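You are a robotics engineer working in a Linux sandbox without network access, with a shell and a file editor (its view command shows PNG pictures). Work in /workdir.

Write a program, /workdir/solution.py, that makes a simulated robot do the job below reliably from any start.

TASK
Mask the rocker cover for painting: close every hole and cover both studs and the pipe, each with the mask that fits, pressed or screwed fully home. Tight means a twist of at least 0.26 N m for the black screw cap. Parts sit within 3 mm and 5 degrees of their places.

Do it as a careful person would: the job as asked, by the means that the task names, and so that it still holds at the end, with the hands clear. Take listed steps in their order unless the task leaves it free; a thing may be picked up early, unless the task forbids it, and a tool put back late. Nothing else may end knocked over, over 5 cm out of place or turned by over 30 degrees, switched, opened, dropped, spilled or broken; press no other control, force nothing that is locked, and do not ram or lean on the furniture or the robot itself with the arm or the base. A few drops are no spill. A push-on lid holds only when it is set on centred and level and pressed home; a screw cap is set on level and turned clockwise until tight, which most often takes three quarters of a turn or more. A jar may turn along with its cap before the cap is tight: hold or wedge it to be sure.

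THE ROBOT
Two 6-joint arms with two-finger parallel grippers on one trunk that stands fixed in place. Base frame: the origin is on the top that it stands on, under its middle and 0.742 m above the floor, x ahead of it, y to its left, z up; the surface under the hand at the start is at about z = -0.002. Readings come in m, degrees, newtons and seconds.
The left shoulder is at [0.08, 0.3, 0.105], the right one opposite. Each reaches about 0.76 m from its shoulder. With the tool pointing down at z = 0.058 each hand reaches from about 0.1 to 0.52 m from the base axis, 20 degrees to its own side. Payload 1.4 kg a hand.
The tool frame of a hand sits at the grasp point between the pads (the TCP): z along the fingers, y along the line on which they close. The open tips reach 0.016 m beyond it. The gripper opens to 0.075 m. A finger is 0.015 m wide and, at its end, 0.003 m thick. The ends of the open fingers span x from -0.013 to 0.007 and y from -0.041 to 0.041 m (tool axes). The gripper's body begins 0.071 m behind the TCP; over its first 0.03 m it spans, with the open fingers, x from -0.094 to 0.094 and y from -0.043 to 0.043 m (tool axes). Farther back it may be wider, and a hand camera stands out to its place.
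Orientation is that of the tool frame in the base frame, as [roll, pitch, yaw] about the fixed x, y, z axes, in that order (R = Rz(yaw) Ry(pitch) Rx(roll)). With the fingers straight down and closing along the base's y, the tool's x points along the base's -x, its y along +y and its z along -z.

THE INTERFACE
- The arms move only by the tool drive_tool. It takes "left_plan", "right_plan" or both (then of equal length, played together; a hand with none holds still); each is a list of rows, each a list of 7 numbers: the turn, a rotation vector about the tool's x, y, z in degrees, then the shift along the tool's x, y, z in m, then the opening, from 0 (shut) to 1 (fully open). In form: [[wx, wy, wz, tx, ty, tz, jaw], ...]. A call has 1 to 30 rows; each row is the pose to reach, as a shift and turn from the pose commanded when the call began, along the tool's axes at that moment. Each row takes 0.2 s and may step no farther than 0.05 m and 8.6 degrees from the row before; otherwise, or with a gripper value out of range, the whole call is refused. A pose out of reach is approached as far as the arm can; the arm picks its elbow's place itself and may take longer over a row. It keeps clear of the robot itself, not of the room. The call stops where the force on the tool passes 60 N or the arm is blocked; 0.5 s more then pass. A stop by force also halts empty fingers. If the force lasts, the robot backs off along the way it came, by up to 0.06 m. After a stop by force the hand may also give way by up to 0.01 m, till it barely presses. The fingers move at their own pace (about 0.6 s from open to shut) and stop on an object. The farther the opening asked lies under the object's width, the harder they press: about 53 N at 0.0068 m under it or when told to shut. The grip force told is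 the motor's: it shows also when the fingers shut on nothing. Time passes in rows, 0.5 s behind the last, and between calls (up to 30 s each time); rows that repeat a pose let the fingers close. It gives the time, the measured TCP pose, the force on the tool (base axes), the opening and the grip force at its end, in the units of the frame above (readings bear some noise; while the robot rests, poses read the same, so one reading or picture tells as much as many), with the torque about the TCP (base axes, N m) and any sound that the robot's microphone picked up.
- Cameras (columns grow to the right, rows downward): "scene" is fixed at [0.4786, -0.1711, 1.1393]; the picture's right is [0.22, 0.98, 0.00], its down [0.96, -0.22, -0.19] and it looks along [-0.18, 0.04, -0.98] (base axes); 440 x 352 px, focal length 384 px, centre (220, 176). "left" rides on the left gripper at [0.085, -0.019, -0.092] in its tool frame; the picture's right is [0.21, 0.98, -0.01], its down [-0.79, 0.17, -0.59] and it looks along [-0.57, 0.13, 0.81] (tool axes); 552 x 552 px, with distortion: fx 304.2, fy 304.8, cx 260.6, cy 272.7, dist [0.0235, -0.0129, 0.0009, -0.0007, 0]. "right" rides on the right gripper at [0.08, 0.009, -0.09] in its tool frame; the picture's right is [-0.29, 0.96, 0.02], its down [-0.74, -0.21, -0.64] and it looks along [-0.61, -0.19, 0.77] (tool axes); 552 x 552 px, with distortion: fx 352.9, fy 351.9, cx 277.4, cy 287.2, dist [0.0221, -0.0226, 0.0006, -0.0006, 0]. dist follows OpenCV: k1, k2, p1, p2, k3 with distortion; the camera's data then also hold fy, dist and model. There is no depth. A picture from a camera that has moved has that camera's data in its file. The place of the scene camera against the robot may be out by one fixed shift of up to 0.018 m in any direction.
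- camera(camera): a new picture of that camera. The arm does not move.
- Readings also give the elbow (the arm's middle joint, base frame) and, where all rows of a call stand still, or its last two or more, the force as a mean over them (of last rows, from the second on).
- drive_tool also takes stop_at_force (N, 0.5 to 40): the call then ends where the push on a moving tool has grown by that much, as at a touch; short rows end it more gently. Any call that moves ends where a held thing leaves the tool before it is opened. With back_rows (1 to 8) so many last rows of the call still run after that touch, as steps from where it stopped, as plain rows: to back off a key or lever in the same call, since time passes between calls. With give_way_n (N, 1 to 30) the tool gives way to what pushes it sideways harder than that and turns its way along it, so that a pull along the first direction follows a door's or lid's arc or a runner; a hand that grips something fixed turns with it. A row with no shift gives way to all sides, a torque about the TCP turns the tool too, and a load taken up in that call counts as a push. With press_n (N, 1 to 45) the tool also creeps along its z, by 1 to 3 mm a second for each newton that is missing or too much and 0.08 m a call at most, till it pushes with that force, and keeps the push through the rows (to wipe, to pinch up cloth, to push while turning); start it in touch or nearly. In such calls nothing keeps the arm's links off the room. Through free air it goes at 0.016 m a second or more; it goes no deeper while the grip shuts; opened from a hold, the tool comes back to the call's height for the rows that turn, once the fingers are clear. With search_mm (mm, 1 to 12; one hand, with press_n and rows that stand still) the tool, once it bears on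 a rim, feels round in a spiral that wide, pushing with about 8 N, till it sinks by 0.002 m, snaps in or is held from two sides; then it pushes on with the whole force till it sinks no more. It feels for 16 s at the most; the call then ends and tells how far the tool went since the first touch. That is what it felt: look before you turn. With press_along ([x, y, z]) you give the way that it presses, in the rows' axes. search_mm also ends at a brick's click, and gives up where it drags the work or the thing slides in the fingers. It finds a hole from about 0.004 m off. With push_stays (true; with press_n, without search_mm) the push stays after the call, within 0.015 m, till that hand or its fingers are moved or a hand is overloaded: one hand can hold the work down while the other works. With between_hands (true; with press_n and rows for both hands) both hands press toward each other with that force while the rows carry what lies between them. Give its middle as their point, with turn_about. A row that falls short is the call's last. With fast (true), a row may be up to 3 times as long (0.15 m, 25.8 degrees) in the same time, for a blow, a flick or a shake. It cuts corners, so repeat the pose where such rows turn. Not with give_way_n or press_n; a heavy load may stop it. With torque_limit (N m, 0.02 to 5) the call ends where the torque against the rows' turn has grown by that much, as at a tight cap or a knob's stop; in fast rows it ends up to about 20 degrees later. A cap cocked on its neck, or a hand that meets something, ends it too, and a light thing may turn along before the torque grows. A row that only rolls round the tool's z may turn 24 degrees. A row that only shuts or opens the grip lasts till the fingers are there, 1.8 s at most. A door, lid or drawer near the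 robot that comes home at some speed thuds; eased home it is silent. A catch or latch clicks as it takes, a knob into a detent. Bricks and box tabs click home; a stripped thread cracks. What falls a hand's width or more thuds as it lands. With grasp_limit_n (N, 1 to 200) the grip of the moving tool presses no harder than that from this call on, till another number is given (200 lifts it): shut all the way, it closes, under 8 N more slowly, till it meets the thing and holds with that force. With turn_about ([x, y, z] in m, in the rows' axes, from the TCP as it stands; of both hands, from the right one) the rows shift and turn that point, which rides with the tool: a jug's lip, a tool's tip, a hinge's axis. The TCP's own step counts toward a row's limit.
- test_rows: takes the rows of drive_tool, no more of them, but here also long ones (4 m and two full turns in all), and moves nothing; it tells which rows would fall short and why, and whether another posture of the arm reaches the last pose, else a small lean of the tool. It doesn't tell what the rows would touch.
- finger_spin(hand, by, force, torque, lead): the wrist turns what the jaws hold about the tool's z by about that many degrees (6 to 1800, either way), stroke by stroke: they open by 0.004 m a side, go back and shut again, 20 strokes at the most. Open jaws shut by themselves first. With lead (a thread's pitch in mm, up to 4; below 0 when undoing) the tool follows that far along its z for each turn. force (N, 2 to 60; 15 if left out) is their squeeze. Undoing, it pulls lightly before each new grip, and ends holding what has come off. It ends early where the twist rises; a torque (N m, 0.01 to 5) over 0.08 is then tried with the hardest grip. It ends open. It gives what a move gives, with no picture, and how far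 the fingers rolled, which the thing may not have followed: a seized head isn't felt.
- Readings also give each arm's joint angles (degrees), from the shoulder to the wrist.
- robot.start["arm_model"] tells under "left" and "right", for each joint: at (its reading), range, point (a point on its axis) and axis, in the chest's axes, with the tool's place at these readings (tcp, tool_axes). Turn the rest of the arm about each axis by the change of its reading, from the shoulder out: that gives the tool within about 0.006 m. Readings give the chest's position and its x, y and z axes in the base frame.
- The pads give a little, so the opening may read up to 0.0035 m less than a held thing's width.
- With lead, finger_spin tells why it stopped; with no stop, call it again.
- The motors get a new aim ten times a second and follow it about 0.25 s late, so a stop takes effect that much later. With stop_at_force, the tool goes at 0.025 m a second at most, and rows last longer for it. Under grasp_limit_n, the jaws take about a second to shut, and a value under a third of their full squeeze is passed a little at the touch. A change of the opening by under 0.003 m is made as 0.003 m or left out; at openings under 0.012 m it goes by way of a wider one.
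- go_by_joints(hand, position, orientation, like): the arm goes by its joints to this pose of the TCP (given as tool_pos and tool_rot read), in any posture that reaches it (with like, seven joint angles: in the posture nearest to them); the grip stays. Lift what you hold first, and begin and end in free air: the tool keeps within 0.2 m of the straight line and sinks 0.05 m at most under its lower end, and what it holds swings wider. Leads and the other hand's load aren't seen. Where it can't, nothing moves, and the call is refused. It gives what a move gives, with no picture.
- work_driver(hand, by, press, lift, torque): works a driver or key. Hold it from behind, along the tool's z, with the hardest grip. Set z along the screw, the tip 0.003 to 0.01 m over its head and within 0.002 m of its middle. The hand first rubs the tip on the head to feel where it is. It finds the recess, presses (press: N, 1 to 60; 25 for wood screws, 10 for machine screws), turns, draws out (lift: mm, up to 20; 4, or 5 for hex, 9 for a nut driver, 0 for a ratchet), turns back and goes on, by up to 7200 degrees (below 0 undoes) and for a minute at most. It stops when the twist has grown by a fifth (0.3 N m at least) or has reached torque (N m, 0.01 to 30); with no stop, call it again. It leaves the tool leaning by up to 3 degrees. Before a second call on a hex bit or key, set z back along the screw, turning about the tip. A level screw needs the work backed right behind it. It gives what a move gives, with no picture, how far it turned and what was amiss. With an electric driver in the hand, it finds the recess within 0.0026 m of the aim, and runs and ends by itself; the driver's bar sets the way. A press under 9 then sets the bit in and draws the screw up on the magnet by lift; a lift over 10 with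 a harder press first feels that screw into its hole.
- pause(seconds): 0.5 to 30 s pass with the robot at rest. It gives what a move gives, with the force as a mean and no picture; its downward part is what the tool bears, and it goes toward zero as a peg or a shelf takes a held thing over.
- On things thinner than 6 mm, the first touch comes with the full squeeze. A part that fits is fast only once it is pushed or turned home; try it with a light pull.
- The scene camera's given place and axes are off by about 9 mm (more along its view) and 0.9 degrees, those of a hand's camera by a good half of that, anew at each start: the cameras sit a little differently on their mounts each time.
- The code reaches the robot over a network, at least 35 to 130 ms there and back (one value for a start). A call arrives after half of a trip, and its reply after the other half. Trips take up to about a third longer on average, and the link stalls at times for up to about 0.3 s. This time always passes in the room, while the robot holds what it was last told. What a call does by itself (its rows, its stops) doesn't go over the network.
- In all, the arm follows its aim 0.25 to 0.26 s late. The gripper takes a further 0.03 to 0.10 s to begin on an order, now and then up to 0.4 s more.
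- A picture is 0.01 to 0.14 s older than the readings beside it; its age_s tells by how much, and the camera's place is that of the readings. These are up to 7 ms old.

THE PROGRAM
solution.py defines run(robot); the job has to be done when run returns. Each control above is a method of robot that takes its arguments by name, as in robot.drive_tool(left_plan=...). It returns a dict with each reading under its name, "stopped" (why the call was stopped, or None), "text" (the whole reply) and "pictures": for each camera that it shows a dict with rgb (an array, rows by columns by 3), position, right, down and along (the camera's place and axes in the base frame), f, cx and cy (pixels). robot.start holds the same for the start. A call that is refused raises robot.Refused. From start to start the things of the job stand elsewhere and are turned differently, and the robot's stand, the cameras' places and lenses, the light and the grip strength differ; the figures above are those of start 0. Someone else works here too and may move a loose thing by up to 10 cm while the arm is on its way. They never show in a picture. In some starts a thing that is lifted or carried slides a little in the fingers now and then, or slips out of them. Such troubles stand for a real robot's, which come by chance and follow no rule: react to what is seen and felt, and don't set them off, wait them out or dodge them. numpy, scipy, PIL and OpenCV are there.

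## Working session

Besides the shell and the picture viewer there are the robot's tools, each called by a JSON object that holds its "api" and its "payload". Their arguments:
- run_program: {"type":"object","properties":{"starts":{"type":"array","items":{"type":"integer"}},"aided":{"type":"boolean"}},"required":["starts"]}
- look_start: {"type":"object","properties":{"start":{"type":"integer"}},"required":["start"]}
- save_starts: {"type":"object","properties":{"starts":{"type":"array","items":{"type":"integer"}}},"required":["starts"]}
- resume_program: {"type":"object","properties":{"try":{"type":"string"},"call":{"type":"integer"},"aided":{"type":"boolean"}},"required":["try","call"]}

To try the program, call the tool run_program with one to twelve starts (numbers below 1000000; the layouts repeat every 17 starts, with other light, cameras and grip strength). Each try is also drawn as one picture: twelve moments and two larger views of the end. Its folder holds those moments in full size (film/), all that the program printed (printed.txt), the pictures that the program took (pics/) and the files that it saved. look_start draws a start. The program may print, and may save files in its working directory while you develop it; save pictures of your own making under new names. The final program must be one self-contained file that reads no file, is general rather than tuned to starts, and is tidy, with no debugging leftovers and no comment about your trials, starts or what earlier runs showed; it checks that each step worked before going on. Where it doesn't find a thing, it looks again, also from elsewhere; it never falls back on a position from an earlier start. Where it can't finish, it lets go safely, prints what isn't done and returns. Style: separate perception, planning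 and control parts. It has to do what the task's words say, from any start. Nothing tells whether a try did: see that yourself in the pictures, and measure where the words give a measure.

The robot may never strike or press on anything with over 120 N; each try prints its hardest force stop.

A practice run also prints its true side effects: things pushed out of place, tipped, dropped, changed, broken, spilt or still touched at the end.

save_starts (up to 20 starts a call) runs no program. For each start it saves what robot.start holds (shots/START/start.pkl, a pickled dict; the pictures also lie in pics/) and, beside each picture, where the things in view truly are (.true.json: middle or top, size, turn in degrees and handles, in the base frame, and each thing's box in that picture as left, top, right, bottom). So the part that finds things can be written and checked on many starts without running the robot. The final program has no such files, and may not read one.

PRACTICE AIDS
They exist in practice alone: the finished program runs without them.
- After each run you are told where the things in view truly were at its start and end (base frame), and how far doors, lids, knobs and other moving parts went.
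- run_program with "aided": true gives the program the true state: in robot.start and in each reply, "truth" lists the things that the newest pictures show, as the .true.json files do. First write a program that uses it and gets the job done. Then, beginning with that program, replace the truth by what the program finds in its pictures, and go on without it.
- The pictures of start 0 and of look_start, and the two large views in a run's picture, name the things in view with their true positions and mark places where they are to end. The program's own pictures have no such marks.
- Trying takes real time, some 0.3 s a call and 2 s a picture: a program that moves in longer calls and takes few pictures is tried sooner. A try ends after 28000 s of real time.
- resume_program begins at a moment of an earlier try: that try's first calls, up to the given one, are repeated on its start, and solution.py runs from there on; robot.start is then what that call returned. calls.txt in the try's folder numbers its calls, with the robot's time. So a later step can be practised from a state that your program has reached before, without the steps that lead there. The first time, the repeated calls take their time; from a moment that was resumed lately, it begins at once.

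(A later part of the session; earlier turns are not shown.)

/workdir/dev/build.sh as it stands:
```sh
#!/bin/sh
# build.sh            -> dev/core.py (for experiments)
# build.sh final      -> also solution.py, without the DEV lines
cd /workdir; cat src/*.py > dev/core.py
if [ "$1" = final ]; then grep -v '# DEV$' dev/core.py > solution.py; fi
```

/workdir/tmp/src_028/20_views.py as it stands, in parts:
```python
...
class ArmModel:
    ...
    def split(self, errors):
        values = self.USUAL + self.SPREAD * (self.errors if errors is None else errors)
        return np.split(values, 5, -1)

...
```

```bash
cd /workdir && cat src/55_job.py; cat dev/solution_dev.py
```

```text
class Handler:
    """Picks masks up, passes them from hand to hand and sets them down."""

    def __init__(self, cell, planner):
        self.cell, self.bench, self.planner = cell, cell.bench, planner
        self.tries = 0

    def examine(self, arm, mask):
        """Fit the mask's pose to a new picture and to the last one of it. With each try, less is asked of the fit."""
        fit = self.bench.refit(mask, self.cell.look(arm))
        if min(fit.overlap, fit.merit - 0.25) < max(0.85 - 0.1 * mask.failures, 0.55):
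            mask.oddness += max(2.2 - 2 * fit.overlap, 0.5)
            mask.pose = None
            raise Setback("there is no such mask where it seemed to be")
        if not self.bench.open_seats(mask.kind, self.bench.masks):
            raise Setback("it is not needed")

    def see_held(self, arm, is_pushed=False):
        """How the mask sits in the fingers by a new picture, or as before if that is unclear.

        A soft cap may give too little to be felt; it counts as held while it is seen there."""
        view = self.cell.look(arm, past_other_hand=True)
        view.slack = 0.05 * MM
        fit = fit_held(arm.load, view, arm.tool, arm.held, arm.opening, is_pushed)
        if not arm.is_gripping and (arm.load.plug or fit.overlap < 0.6):
            self.note_loss(arm)
            raise Setback("it has slipped out of the fingers")
        return inverse(arm.tool) @ fit.pose if fit.overlap > 0.6 else arm.held

    def note_loss(self, arm):
        """Open the empty fingers, and look where their mask has gone."""
        point = arm.place_of(PAD_MIDDLE)
        point[2] = self.bench.floor_under(point)
        self.bench.masks.append(Mask(arm.load, point + 10 * MM * UP, point[2], 40 * MM, 0.0))
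        arm.release()
        self.cell.get_clear(arm)
        self.cell.look(arm)
        self.cell.look_over_scene()

    def close_on(self, arm, kind, pose, grasp):
        """From in front of a mask, move the fingers round it, again if one of them catches, and grip."""
        tool, start = pose @ grasp.pose, arm.q
        pad = apply(tool, PAD_MIDDLE[None])[0]
        arm.jaw = grasp.opening
        for _ in range(2):
            arm.reach(tool @ shift(z=-18 * MM))
            arm.trim(PAD_MIDDLE, pad, tool[:3, 2], 2 * MM)
            arm.reach(tool, 2 * MM)
            if norm(arm.place_of(PAD_MIDDLE) - pad) < 6 * MM:
                break
        arm.trim(PAD_MIDDLE, pad, tool[:3, 2], 1 * MM)
        held = inverse(arm.tool) @ pose
        miss = apply(inverse(arm.tool), pad[None])[0] - PAD_MIDDLE
        is_held = arm.grip(grasp.width, not kind.plug)
        trace("grip", miss / MM, grasp.width / MM, arm.opening / MM, arm.reading("gripper_force"))  # DEV
        if not is_held:
            arm.barred.append(start)
            arm.set_jaw(max(grasp.opening, arm.opening + FINGER_GAP))
            arm.reach(tool @ shift(z=-APPROACH))
            raise Setback("the fingers did not close on it as planned")
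        arm.load, arm.held = kind, shift(y=-miss[1]) @ held

    def pick(self, mask):
        cell = self.cell
        mask.patches, self.tries = [], mask.failures
        self.examine(cell.go_viewing(mask.point, (0.16, 0.26), (38, 65), (mask,)), mask)
        for _ in range(4):
            planned = mask.settled
            cost, arm, grasp = self.planner.pick(mask.kind, planned, (mask,))
            if arm is None:
                raise Setback("no way to grip it")
            trace("plan", arm.hand, cost, grasp.part, grasp.opening / MM, grasp.pitch / DEG, (arm.model.joints(planned @ grasp.pose) / DEG).astype(int))  # DEV
            cell.approach(arm, planned @ grasp.pose @ shift(z=-APPROACH), planned @ grasp.pose, grasp.opening)
            self.examine(arm, mask)
            pose = nearest_alike(mask.kind, mask.pose, planned)
            change = to_twist(inverse(planned @ grasp.pose) @ pose @ grasp.pose)
            in_reach = joint_room(arm.joints(pose @ grasp.pose @ shift(z=np.array([0, -18 * MM])))).min() > 0.5 * DEG
            if norm(change[:3]) < 8 * MM and norm(change[3:]) < 8 * DEG and in_reach:
                self.close_on(arm, mask.kind, pose, grasp)
                self.bench.masks.remove(mask)
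                arm.rise(45 * MM)
                return
        raise Setback("its pose stays unclear")

    def hand_over(self, giver, pose, grasp):
        """Offer the held mask at a pose, and take it with the other hand."""
        cell, kind = self.cell, giver.load
        taker = cell.other(giver)
        cell.go(giver, giver.model.joints(pose @ inverse(giver.held)))
        taker.jaw = 55 * MM
        cell.approach(taker, pose @ grasp.pose @ shift(z=-APPROACH), pose @ grasp.pose)
        trace("handover", pose[:3, 3] / MM, (giver.q / DEG).astype(int), (taker.q / DEG).astype(int), grasp.pitch / DEG)  # DEV
        giver.held = self.see_held(giver)
        expected = giver.tool @ giver.held
        view = cell.look(taker, past_other_hand=True)
        view.slack = 0.05 * MM
        near_side = int(apply(inverse(giver.tool), view.eye[None])[0, 1] > 0)
        view.hide([apply(giver.tool, solid) for solid in gripper_solids(giver.opening)[near_side:-1:2]], 1)
        doubt = 2 * MM + (reading_doubt(giver.q) + reading_doubt(taker.q)) / 2
        patch = Patch(view, kind, apply(expected, kind.middle[None])[0], 3 * doubt)
        shape, spread = held_shape(kind, giver.held, giver.opening), pose_spread(doubt / MM, 1.5)
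        fit = fit_pose(shape, [patch], expected, near_to(expected, expected @ shift(*kind.middle), spread))
        trace("offered", kind, shape, fit, [patch], (fit.pose - expected)[:3, 3] / MM)  # DEV
        if fit.overlap < 0.4 or angle_between(fit.pose[:3, 2], pose[:3, 2]) > 15 * DEG:
            raise Setback("it is not offered as planned")
        self.close_on(taker, kind, nearest_alike(kind, fit.pose, pose), replace(grasp, opening=grasp.opening + FINGER_GAP))
        giver.release()
        giver.reach(giver.tool @ shift(z=-APPROACH))
        taker.reach(taker.tool @ shift(z=-20 * MM))

    def set_down(self, arm):
        tool, kind = self.planner.resting_place(arm), arm.load
        self.cell.approach(arm, shift(z=APPROACH) @ tool, tool)
        arm.reach(shift(z=6 * MM) @ tool)
        arm.lower(np.zeros(3), tool[2, 3] - 5 * MM)
        point = apply(arm.tool @ arm.held, kind.middle[None])[0]
        self.bench.masks.append(Mask(kind, point, 0.0, 8 * MM, 0.0, failures=self.tries))
        trace("set down", kind.name, self.bench.masks[-1].point / MM)  # DEV
        arm.relax()
        arm.release()
        arm.rise(APPROACH)


class Fitter:
    """Puts held masks into their seats and makes them fast."""

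    # Where to try for the seat, along and across the tool's x; the camera tells the first less well.
    SEARCH = MM * np.array([(0, 0), (0, 0), (1, 0), (-1, 0), (0, 1), (0, -1), (2, 0), (-2, 0),
                            (1.2, 1), (-1.2, -1), (1.2, -1), (-1.2, 1), (3, 0), (-3, 0)])
    # Pushes as force and sideways wiggle, in newtons.
    STRAIGHT_PUSHES = [(force, 0) for force in (13, 20, 27, 34, 41, PRESS_FORCE, PRESS_FORCE)]
    PLUG_PUSHES = [(6, 3), (12, 4), *STRAIGHT_PUSHES[1:], (20, 7), (27, 9), (34, 9), *STRAIGHT_PUSHES[-3:]]
    CAP_PUSHES = [(4, 2), (4, 2)]
    TIGHT_TORQUE = 0.45

    def __init__(self, cell, planner, handler):
        self.cell, self.planner, self.handler = cell, planner, handler

    def bring_over(self, arm):
        """Carry the mask over a seat, and again if it has slipped on the way."""
        for _ in range(3):
            seat, home = self.planner.seat(arm)
            if home is None:
                break
            before, tool = arm.held, home @ inverse(arm.held)
            self.cell.approach(arm, shift(z=seat.kind.depth + HOVER) @ tool, tool)
            arm.held = self.handler.see_held(arm)
            if angle_between(before[:3, 2], arm.held[:3, 2]) < 4 * DEG:
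                return seat, home
        raise Setback("it can't be brought over a seat")

    def try_entry(self, arm, seat, home, nudge):
        """Set the mask's end down on its seat; returns how far it sinks in."""
        kind = seat.kind
        tip, tool = apply(arm.held, kind.tip[None])[0], home @ inverse(arm.held)
        target = apply(seat.mouth, kind.tip[None])[0] + nudge @ unit(tool[:3, :2].T * [1, 1, 0])
        arm.reach(shift(z=kind.depth + 6 * MM) @ tool)
        arm.trim(tip, target, jacobian(arm.q, tip)[:3, 1], 0.5 * MM)
        arm.lower(tip, target[2] - 11 * MM)
        held = self.handler.see_held(arm, is_pushed=True)
        arm.held = arm.held if kind.is_screwed else held
        trace("entry", seat, arm, nudge / MM)  # DEV
        return self.depth_in(arm, seat)

    @staticmethod
    def depth_in(arm, seat):
        return seat.point[2] - apply(arm.tool @ arm.held, seat.kind.tip[None])[0, 2]

    def insert(self, arm):
        """Put the held mask into a seat, press it as far as the grip allows and let go."""
        seat, home = self.bring_over(arm)
        seat.spin += to_twist(inverse(seat.home) @ home)[5]
        seat.failures += 1
        arm.heard = ""
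        try:
            (self.set_on if seat.kind.is_screwed else self.feel_in)(arm, seat, home)
        except Setback:
            if not arm.has_snapped:
                raise
        seat.is_taken, seat.seen = True, home
        arm.relax()
        with self.listening(arm, seat):
            arm.release()
            arm.rise(APPROACH)
        self.inspect(arm, seat)

    @staticmethod
    @contextlib.contextmanager
    def listening(arm, seat):
        """However the steps within end, the sounds tell whether the seat's mask is fast."""
        try:
            yield
        finally:
            seat.is_fast = arm.has_snapped

    def set_on(self, arm, seat, home):
        """A screw cap sinks only a little into its neck, so it is first set on the rim to gauge its height."""
        axis, rim = arm.held[:3, 2], np.inf
        for nudge in np.r_[[(0, 4 * MM)], self.SEARCH]:
            depth = self.try_entry(arm, seat, home, nudge)
            if depth > rim + 2.3 * MM:
                return
            rim = min(rim, depth)
            self.draw_back(arm, 5 * MM, axis)
        raise Setback("it does not find its seat")

    def feel_in(self, arm, seat, home):
        """Try one place after another until the mask sinks in."""
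        axis, enough = arm.held[:3, 2], (3.0 if seat.kind.plug else 6.5) * MM
        for nudge in self.SEARCH:
            depth = self.try_entry(arm, seat, home, nudge)
            if not arm.has_snapped and depth < enough:
                self.settle_depth(arm, depth)
                enough = 2.5 * MM
            elif self.push_in(arm, seat, home):
                return
            self.draw_back(arm, max(depth, 0) + 4 * MM, axis)
        raise Setback("it does not find its seat")

    def draw_back(self, arm, height, axis):
        """Lift the mask off its seat, and see that it still has this axis in the fingers."""
        arm.rise(height)
        held = self.handler.see_held(arm)
        if angle_between(axis, held[:3, 2]) > 10 * DEG:
            arm.held = held
            raise Setback("it has turned in the fingers")

    @staticmethod
    def settle_depth(arm, depth):
        """The mask rests on the rim: that tells how far from the camera it is."""
        sight = (arm.tool @ arm.held @ shift(*arm.load.middle) - arm.tool @ arm.model.mount())[:3, 3]
        arm.held = shift(*(sight * (depth - 0.5 * MM) / min(sight[2], -0.5 * norm(sight))) @ arm.tool[:3, :3]) @ arm.held

    def push_in(self, arm, seat, home):
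        """Push a mask on that seems to have entered; returns whether it has."""
        kind = seat.kind
        tool, tip = home @ inverse(arm.held), apply(arm.held, kind.tip[None])[0]
        self.press(arm, tool, tip, self.PLUG_PUSHES if kind.plug else self.CAP_PUSHES)
        if arm.has_snapped:
            return True
        arm.held = self.handler.see_held(arm, is_pushed=True)
        return self.depth_in(arm, seat) > 0.35 * kind.depth

    @staticmethod
    def press(arm, tool, point, pushes):
        """Give these pushes, each with a wiggle that frees caught edges, until the mask snaps home."""
        with contextlib.suppress(Stopped):
            for force, wiggle in itertools.takewhile(lambda _: not arm.has_snapped, pushes):
                q = arm.joints(shift(z=arm.tool[2, 3] - tool[2, 3]) @ tool)
                force = min(force, press_limit(q, point))
                aims = [press_aim(q, point, force, wiggle * way, 0.1 * wiggle * way[0]) for way in circle(1, 4) if wiggle]
                arm.command([*aims, press_aim(q, point, force)], 0.6, rest=1)
                trace("press", force, (arm.tool - tool)[2, 3] / MM, arm.heard)  # DEV
        arm.command([arm.joints(shift(z=arm.tool[2, 3] - tool[2, 3]) @ tool)], 0.6)

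    def inspect(self, arm, seat):
        """Look how a mask sits in its seat. One that is fast is never taken out again."""
        view = self.cell.look(arm)
        fit = fit_seated(seat.kind, view, seat.home)
        seat.seen = fit.pose
        if seat.kind.is_screwed and seat.height > 3 * MM:
            seat.is_fast = False
        if not seat.is_fast and (fit.overlap < 0.55 or seat.tilt > (8 if seat.kind.plug else 12) * DEG):
            self.cell.bench.unseat(seat)
            self.cell.bench.note_masks(view)
            raise Setback("it does not sit straight in its seat")

    def make_fast(self, seat):
        arm = self.screw(seat) if seat.kind.is_screwed else self.press_from_above(seat)
        arm.jaw = 50 * MM
        arm.rise(APPROACH)
        self.inspect(arm, seat)

    def press_from_above(self, seat):
        cell = self.cell
        _, tool, touch, arm = min(((*pressing(cell.space(arm, (seat,), alone=True), seat, arm.q), arm) for arm in cell.arms),
                                  key=lambda option: option[0])
        if tool is None:
            raise Setback("no way to press it")
        arm.jaw, arm.heard = 0.0, ""
        cell.approach(arm, shift(z=seat.kind.depth + HOVER) @ tool, tool)
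        self.inspect(arm, seat)
        top = apply(tool, touch[None])[0]
        with self.listening(arm, seat):
            arm.reach(shift(z=seat.height + 6 * MM) @ tool)
            arm.trim(touch, top + seat.height * UP, jacobian(arm.q, touch)[:3, 1], 0.8 * MM)
            arm.lower(touch, top[2] - 4 * MM)
            self.press(arm, shift(*(arm.place_of(touch) - top)[:2]) @ tool, touch, self.STRAIGHT_PUSHES)
            arm.rise(8 * MM)
        return arm

    def screw(self, seat):
        """Turn the cap clockwise, stroke by stroke, until the twist has grown well beyond tight."""
        cell, torques, turned = self.cell, [0.05], 0.0
        arm = max(cell.arms, key=lambda arm: screwing(cell.space(arm, (seat,), alone=True), seat)[2])
        arm.width = seat.kind.holds[0].widths[0][1]
        while not seat.is_fast:
            tool, stroke, _ = screwing(cell.space(arm, (seat,), alone=True), seat)
            if stroke == 0 or turned > 7 * np.pi:
                raise Setback("it can't be turned tight")
            arm.jaw = arm.width + 3 * FINGER_GAP
            cell.approach(arm, arm.raised(tool, 30 * MM), tool)
            self.inspect(arm, seat)
            tool = shift(z=np.clip(seat.height, 0, 7 * MM) + 1 * MM) @ tool
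            self.grip_bar(arm, tool)
            turned += self.turn_cap(arm, seat, tool, stroke, torques)
            arm.relax()
            arm.release()
            arm.rise(22 * MM)
        return arm

    def turn_cap(self, arm, seat, tool, stroke, torques):
        """One stroke, in steps that shorten as the twist grows over that of the free cap; returns its angle."""
        axis, spin = apply(inverse(tool), seat.point[None])[0], seat.spin
        angle, step = 0.0, 3 * DEG
        while angle < stroke and not seat.is_fast:
            angle = min(angle + step, stroke)
            goal = turned_about(shift(z=arm.tool[2, 3] - tool[2, 3]) @ tool, seat.point, -angle * UP)
            arm.command([press_aim(arm.joints(goal), axis, 6.0)], rest=0)
            seat.spin = spin - angle + to_twist(arm.tool @ inverse(goal))[5]
            torque = arm.reading("wrist_torque")[2]
            twist = torque - max(np.median(torques), 0)
            torques.append(min(torque, 0.3))
            trace("screw", angle / DEG, torque, arm.heard) if twist > 0.06 or angle == stroke else 0  # DEV
            seat.is_fast = twist > self.TIGHT_TORQUE
            step = 3 * DEG if twist > 0.1 else min(2 * step, (7.5 if seat.height < 2.5 * MM else 15) * DEG)
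        return angle

    @staticmethod
    def grip_bar(arm, tool):
        for lift in (0.0, 3 * MM):
            arm.reach(shift(z=lift) @ tool, 2.5 * MM)
            arm.trim(PAD_MIDDLE, apply(tool, PAD_MIDDLE[None])[0], UP, 1.5 * MM)
            if arm.grip(arm.width):
                return
            arm.release()
        raise Setback("the fingers did not close on its bar")


# ======================================================================================
# The job
# ======================================================================================

class Job:
    """Takes the masks one by one, and gets over setbacks by looking again and planning anew."""

    def __init__(self, cell):
        self.cell, self.bench = cell, cell.bench
        self.planner = Planner(cell)
        self.handler = Handler(cell, self.planner)
        self.fitter = Fitter(cell, self.planner, self.handler)

    def attempt(self, name, step, *arguments):
        """Run a step, planning anew where a way is barred. After a setback, bring the hands into free air."""
        for plans_left in reversed(range(10)):
            try:
                step(*arguments)
                return True
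            except (Setback, self.cell.robot.Refused) as setback:
                trace("SETBACK", name, setback)  # DEV
                if not (plans_left and isinstance(setback, Barred)):
                    print(f"{name}: {setback}")
                    break
        for arm in self.cell.arms:
            with contextlib.suppress(Setback, self.cell.robot.Refused):
                self.cell.get_clear(arm)
        return False

    def advance(self, arm):
        """Take the held mask one step on its way."""
        arm.held = self.handler.see_held(arm)
        part, pitch = grip_of(arm.load, arm.held)
        if part == TOP and abs(pitch) < SIDEWAYS:
            if self.planner.seat(arm)[1] is not None:
                return self.fitter.insert(arm)
        elif plan := self.planner.handover(arm):
            return self.handler.hand_over(arm, *plan)
        return self.handler.set_down(arm)

    def deliver(self):
        """Empty the hands: into a seat if it can be done, and else onto the bench."""
        steps = [self.advance] * 6 + [self.handler.set_down] * 6 + [Arm.release] * 2
        while steps and any(arm.load for arm in self.cell.arms):
            arm = next(arm for arm in self.cell.arms if arm.load)
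            del steps[:1 if self.attempt(arm.load.name, steps[0], arm) else 2]

    def secure(self, seat):
        """Make a mask fast that has been put in. If it stays high, it is to be taken out again."""
        for _ in range(3):
            if seat.is_taken and not seat.is_fast:
                self.attempt(seat.kind.name, self.fitter.make_fast, seat)
        if seat.is_taken and not seat.is_fast and seat.height > 4 * MM and seat.failures < 4:
            self.bench.unseat(seat)

    def next_mask(self, patience):
        colours = {seat.kind.colour for seat in self.bench.seats if seat.is_wanted}
        masks = [mask for mask in self.bench.masks if mask.kind.colour in colours and mask.oddness + 0.5 * mask.failures < patience]
        return min(masks, key=lambda mask: (self.bench.kinds.index(mask.kind), mask.oddness + mask.failures), default=None)

    def work(self):
        """Fit masks until all seats are taken; the longer the search, the less likely ones are tried."""
        searches, patience = self.cell.searches(), LIKELY
        for _ in range(90):
            wanted = [seat for seat in self.bench.seats if seat.is_wanted]
            if not wanted:
                return
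            mask = self.next_mask(patience)
            if mask is None:
                search = next(searches, None)
                if search is None:
                    return
                trace("search", search[1])  # DEV
                self.attempt("search", *search)
                patience += 0.1
                continue
            mask.failures += 1
            trace("next", mask.kind.name, mask.point / MM, mask.oddness, mask.failures)  # DEV
            self.attempt(mask.kind.name, self.handler.pick, mask)
            self.deliver()
            for seat in wanted:
                self.secure(seat)
            if any(seat.is_taken for seat in wanted):
                searches, patience = self.cell.searches(), LIKELY

    def report(self):
        for seat in self.bench.seats:
            if not seat.is_fast:
                state = "is not fully home" if seat.is_taken else "is not fitted"
                print(f"Not done: the {seat.kind.name} at x = {seat.point[0]:.2f}, y = {seat.point[1]:.2f} {state}.")
        if all(seat.is_fast for seat in self.bench.seats):
            print("All masks are home.")


def run(robot):
    cell = Cell(robot)
    try:
        cell.calibrate()
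    except (Setback, robot.Refused) as setback:
        print(f"Not done: no mask is fitted, since {setback}.")
        return
    job = Job(cell)
    job.attempt("boards", cell.look_at_boards)
    job.work()
    for arm in cell.arms:
        job.attempt("parking", cell.park, arm, 80)
    job.report()
import sys; sys.path.insert(0,'/workdir/dev')
from wrap import run
```

```bash
cd /workdir && sh dev/build.sh final && python -m pyflakes solution.py; python -c "import ast,sys; ast.parse(open('solution.py').read())"; grep -n "trace\|VERBOSE\|TRACE" solution.py; awk 'length>120' solution.py | wc -l; awk 'length>130' solution.py | wc -l; wc solution.py; cat dev/wrap.py | head -120; python -m black --version; python -m autopep8 --version; python -m yapf --version
```

```text
517:def trace_rim(grey, ellipse):
544:                    found.append(trace_rim(grey, (centre, (short + 1, long + 1), angle)))
52
10
  2694  15840 132328 solution.py
# the job with tracing, and a verdict from the truth
import sys; sys.path.insert(0,'/workdir/dev')
from lab import *
import core,cases,shutil
def world(R,B):
    t0=R.fixed['rocker cover']; return B.cover@inverse(shift(*t0['centre'][:2],R.fixed['mask board']['foot_top_z'][0])@turn('z',t0['yaw']*DEG))
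def run(robot):
    shutil.copy('/workdir/dev/core.py','core_used.py')
    R=Log(robot); T=Tracer(R); cases.record(R,T); S={}
    init=core.Cell.__init__
    def init2(C,*a): init(C,*a); S['C']=T.cell=C
    core.Cell.__init__=init2
    core.print=lambda *a:trace('PRINT',*a) if a[0].startswith(('Not done','All','The')) else 0
    R.cap=2200
    try: core.run(R)
    except End: trace('CAPPED')
    except Exception: trace('CRASH',traceback.format_exc()[-1200:])
    try:
        R.cap=1e9; C=S['C']; B=C.bench; seen=[]; t=T.now()
        if R.truth:
            R.camera(camera='scene'); seen+=R.truth
            for x in (-90,90):
                with contextlib.suppress(core.Setback): C.look_around(B.on_cover(x)[:3,3]); seen+=R.truth
            W=world(R,B); out=[]; bad=0
            for seat in B.seats:
                mid=apply(seat.home,seat.kind.middle[None])[0]
                d,tilt=min([(apply(W,np.array([t['centre']]))[0]-mid,t['tilt']) for t in seen if t['name']==seat.kind.name],key=lambda e:norm(e[0]),default=(np.ones(3),0))
                ok=norm(d[:2])<.004 and abs(d[2])<.0022 and tilt<5; bad+=not ok
                out.append(seat.kind.name[:3]+(f'{d[2]/MM:+.1f}' if norm(d)<.03 else '-')+(f'/{tilt:.0f}' if tilt>2 and norm(d)<.03 else '')+'!'*(not ok)+'?'*(not seat.is_fast))
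            trace('VERDICT',bad,f't={t:.0f}',' '.join(out))
            for arm in C.arms: C.park(arm,80)
    except Exception: trace('CRASH2',traceback.format_exc()[-600:])
    T.close()
python3.13: No module named pyflakes
python3.13: No module named black
python3.13: No module named autopep8
python3.13: No module named yapf
```

```bash
cd /workdir && cat > dev/lint.py <<'E'
import ast,re,sys,collections
src=open('/workdir/solution.py').read(); tree=ast.parse(src)
words=collections.Counter(re.findall(r'[A-Za-z_]\w*',src))
for n in ast.walk(tree):
    if isinstance(n,(ast.FunctionDef,ast.ClassDef)):
        if words[n.name]<2 and not n.name.startswith('__'): print('unused def',n.name,n.lineno)
    if isinstance(n,ast.FunctionDef):
        st={x.id for x in ast.walk(n) if isinstance(x,ast.Name) and isinstance(x.ctx,ast.Store)}|{a.arg for a in n.args.args}
        ld={x.id for x in ast.walk(n) if isinstance(x,ast.Name) and isinstance(x.ctx,ast.Load)}
        for v in st-ld-{'_'}: print('unused var',n.name,v,n.lineno)
        if n.end_lineno-n.lineno>32: print('long fn',n.name,n.end_lineno-n.lineno)
for w,c in words.items():
    if w.isupper() and c<2 and len(w)>2: print('unused const',w)
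for i,l in enumerate(src.split('\n'),1):
    if len(l)>120: print('long',i,len(l))
if re.search(r'\n\n\n\n',src): print('blank lines',[src[:m.start()].count('\n') for m in re.finditer(r'\n\n\n\n',src)])
for m in re.finditer(r'[^\n]\n\n?(?=(def|class|@dataclass|# ====.*\n# \w))',src):
    l=src[:m.start()].count('\n')+1
    if not src.split('\n')[l-1].startswith(('@','# ===')): print('spacing',l)
E
python dev/lint.py | grep -v '^long [0-9]'; grep -n -v '# DEV$' src/*.py | awk -F: '{l=$0; sub(/^[^:]*:[^:]*:/,"",l); if (length(l)>120) print $1":"$2": "l}' | sed 's/^src\///; s/:  */: /'
```

```text
long fn __init__ 35
long fn calibrate 33
unused var close_on self 2299
unused var pick cost 2321
unused const INTER_CUBIC
unused const BORDER_REPLICATE
unused const RETR_LIST
unused const MORPH_ELLIPSE
unused const RETR_EXTERNAL
spacing 1410
10_models.py:115: Kind("black screw cap", "black", [lathe((12.8, 0), (12.8, 10))], [lathe((20.5, 10), (20.5, 16)), bar(37, 11, 16, 31, 1.5)],
10_models.py:117: Kind("blue bung", "blue", [lathe((9.3, 0), (11.4, 16))], [lathe((16, 16), (16, 19)), lathe((7.5, 19), (7.5, 34), (6.5, 35))],
10_models.py:119: Kind("orange sensor mask", "warm", [lathe((7.5, 0), (8.3, 1.5), (8.3, 13), x=-10), lathe((2, 6), (2.3, 13), x=14, count=8)],
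10_models.py:126: Kind("yellow bung", "yellow", [lathe((2.9, 0), (3.75, 6.5), (3.9, 14))], [lathe((8.5, 14), (8.5, 16.8)), lathe((6, 16.8), (6, 33))],
10_models.py:173: balls += [MM * np.array(ball) for ball in ((-44, 0, -110, 38), (-44, 0, -160, 44), (10, 0, -100, 18), (45, 0, -100, 18))]
25_masks.py:81: pixels, normals, owners = view.project(apply(pose, points)), unit(spans[index])[:, ::-1] * [1, -1], owners[index]
25_masks.py:105: core = np.argsort(np.where(near, -strength * weights, np.inf), axis=None)[:1 + int(0.2 * kind.area / self.pixel_size ** 2)]
25_masks.py:108: strength -= 1.5 * np.maximum(np.abs(values[..., :2] @ [-hue[1], hue[0]]) - 0.15, 0) * (strength > 0) * np.minimum(2 * strength, 1)
25_masks.py:130: self.likeness = np.maximum(ramp(strength, level, 0.5 * contrast), 0.5 * np.maximum(is_faint, is_dark)).astype(np.float32)
25_masks.py:146: return steps[4:-4], norm(colours[:, 5:-3] - colours[:, 3:-5]) * counts, (likeness[:, :-8] - likeness[:, 8:]) * counts
25_masks.py:175: missed = np.isin(self.parts, np.unique(self.parts[drawn])) & self.blob & ~drawn & ~self.drawn(shape.unsure, pose, offset)
25_masks.py:309: fits = [fit_from(pose) for pose in guesses + likely_poses(shape, kind.is_round, turns, patches, floor, 4 if is_sunk else 6)]
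27_bench.py:61: gaps = [self.floor - apply(self.pose, np.vstack(solids))[:, 2].min() for solids in (self.kind.solids, self.kind.head)]
27_bench.py:91: strays = [mask for mask in self.masks if mask.pose is not None and mask.oddness < LIKELY and mask not in without]
27_bench.py:145: if all(doubt < other or norm((place - pose)[:3, 3]) > 20 * MM + 2 * view.doubt for place, other in same):
27_bench.py:146: self.boards = [board for board in self.boards if norm((board[0] - pose)[:3, 3]) >= 0.13] + [(pose, doubt)]
27_bench.py:191: kind = min((kind for kind in self.kinds if kind.colour == colour), key=lambda kind: abs(np.log(area / kind.area)))
27_bench.py:194: if is_black and not in_sight(self.surfaces[:2] + self.stand, view.eye[None], middle + 25 * MM * ray, 0.0)[0]:
27_bench.py:216: if old.pose is None and any(norm((old.point - place)[:2]) < 14 * MM for place in self.lookalikes(old.kind.colour)):
27_bench.py:222: if is_plain and mask.oddness >= 0 and in_sight(self.surfaces + self.stand, view.eye[None], mask.point, 5 * MM):
27_bench.py:257: earlier = sorted(mask.patches, key=lambda patch: angle_between(patch.view.eye - mask.point, view.eye - mask.point))[-1:]
27_bench.py:273: self.masks = [each for each in self.masks if each is mask or norm(each.point - mask.point) > 12 * MM + 0.5 * each.doubt]
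30_planning.py:16: links = [np.array([(0, 0, z, 45 * MM) for z in np.linspace(*span, 5)]) for span in ((0.13, UPPER_ARM), (0.05, FOREARM))]
30_planning.py:30: return sum((8 * np.exp(-(norm((q - each) * [1, 1, 1, 1, 1, 0.5]) / (16 * DEG)) ** 2) for each in self.barred), 0 * q[..., 0])
30_planning.py:65: legs = [np.linspace(a, b, 2 + int(np.abs(b - a).max() / (2.5 * DEG))) for a, b in zip(postures, postures[1:])]
30_planning.py:74: yield [start + (goal - start) * share - np.array([0, 0.7, 0.7, 0, 0, 0]) * lift * DEG for share in shares]
35_grasps.py:52: for (spin, width), pitch in itertools.product(hold.widths, PITCHES if hold.part == TOP else PITCHES[PITCHES > 0]):
35_grasps.py:69: cost = 0.8 * np.exp(-np.maximum(room, 0) / (6 * DEG)) + 2 * lean + 0.04 * q[..., 5] ** 2 + reading_doubt(q) / (3 * MM)
35_grasps.py:101: tips = height + end * ahead + np.minimum(low * across, high * across) - np.abs(along) * (grasps.opening / 2 + thickness)
35_grasps.py:106: wide, narrow = (approach_cost(space, tools, tools @ shift(z=-APPROACH), grasps.opening - less, -4 * MM) for less in (0, FINGER_GAP))
35_grasps.py:153: options.append((cost + pitch ** 2, shift(*0.7 * seat.home[:3, :3] @ seat.kind.tip) @ home @ inverse(held), touch))
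35_grasps.py:174: grasps = grasps.priced(2 * crowding_cost(ball_gaps(moved_balls(grasps.pose, takers_hand), givers_hand) - 2 * MM, 0.0))[:80]
35_grasps.py:180: giving = approach_cost(giver, tools, tools @ shift(z=-APPROACH), width + 2 * FINGER_GAP, 20 * MM, count) + 8 * places[:, 2]
35_grasps.py:184: cost = giving[:, None] + grasps.cost + np.maximum(posture_cost(ends), posture_cost(starts)) + np.nan_to_num(taker.bar_cost(starts))
35_grasps.py:213: costs = [seating_costs(self.cell.space(arm, (seat, *without), alone=True), seat, grasps) + self.seat_bias(arm, seat)
35_grasps.py:245: options = [(*seating(self.cell.space(arm, (seat,), alone=True), seat, arm.held, arm.width + 2 * FINGER_GAP, arm.q), seat)
35_grasps.py:247: _, home, seat = min(options, key=lambda option: option[0] + self.seat_bias(arm, option[2]), default=(0, None, None))
35_grasps.py:266: attitude = turn("y", np.pi - (pitch if abs(pitch) < SIDEWAYS else np.clip(pitch - np.sign(pitch) * np.pi / 2, -1, 1)))
35_grasps.py:277: handy = [np.argsort(cost + 25 * np.abs(norm((tools - each.model.base())[:, :2, 3]) - 0.3))[:3] for each in self.cell.arms]
35_grasps.py:278: return tools[min(np.concatenate(handy), key=lambda index: cost[index] + min(self.pick(kind, tools[index] @ arm.held)[0], 50))]
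40_control.py:145: self.play = np.where(moved, 0.6 * self.play + 0.4 * np.clip(self.aim - self.q, -2.5 * DEG, 2.5 * DEG), self.play)
50_task.py:23: return Space(arm.model, blocks, [] if alone else self.space(other, alone=True).balls(other.q, other.opening), load, arm.barred)
50_task.py:29: if other.load is None and ball_gaps(space.balls(np.linspace(arm.q, q, 12)[3:], opening), space.other).min() < 80 * MM:
50_task.py:103: solids += [centre[:3] + ball * centre[3] for centre in self.space(arm, alone=True).balls(arm.q, arm.opening)[-15:]]
50_task.py:111: sights = sight_holes(view, rims, self.calibration.holes, pairing, pose_spread(20, 4 if view.eye[2] < 0.6 else 0.9))
50_task.py:142: arm.correction = inverse(arm.model.tool(arm.q, arm.aim - arm.q)) @ view.pose @ inverse(arm.model.mount())
55_job.py:106: self.close_on(taker, kind, nearest_alike(kind, fit.pose, pose), replace(grasp, opening=grasp.opening + FINGER_GAP))
55_job.py:232: arm.held = shift(*(sight * (depth - 0.5 * MM) / min(sight[2], -0.5 * norm(sight))) @ arm.tool[:3, :3]) @ arm.held
55_job.py:251: aims = [press_aim(q, point, force, wiggle * way, 0.1 * wiggle * way[0]) for way in circle(1, 4) if wiggle]
55_job.py:276: _, tool, touch, arm = min(((*pressing(cell.space(arm, (seat,), alone=True), seat, arm.q), arm) for arm in cell.arms),
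55_job.py:397: masks = [mask for mask in self.bench.masks if mask.kind.colour in colours and mask.oddness + 0.5 * mask.failures < patience]
55_job.py:398: return min(masks, key=lambda mask: (self.bench.kinds.index(mask.kind), mask.oddness + mask.failures), default=None)
```

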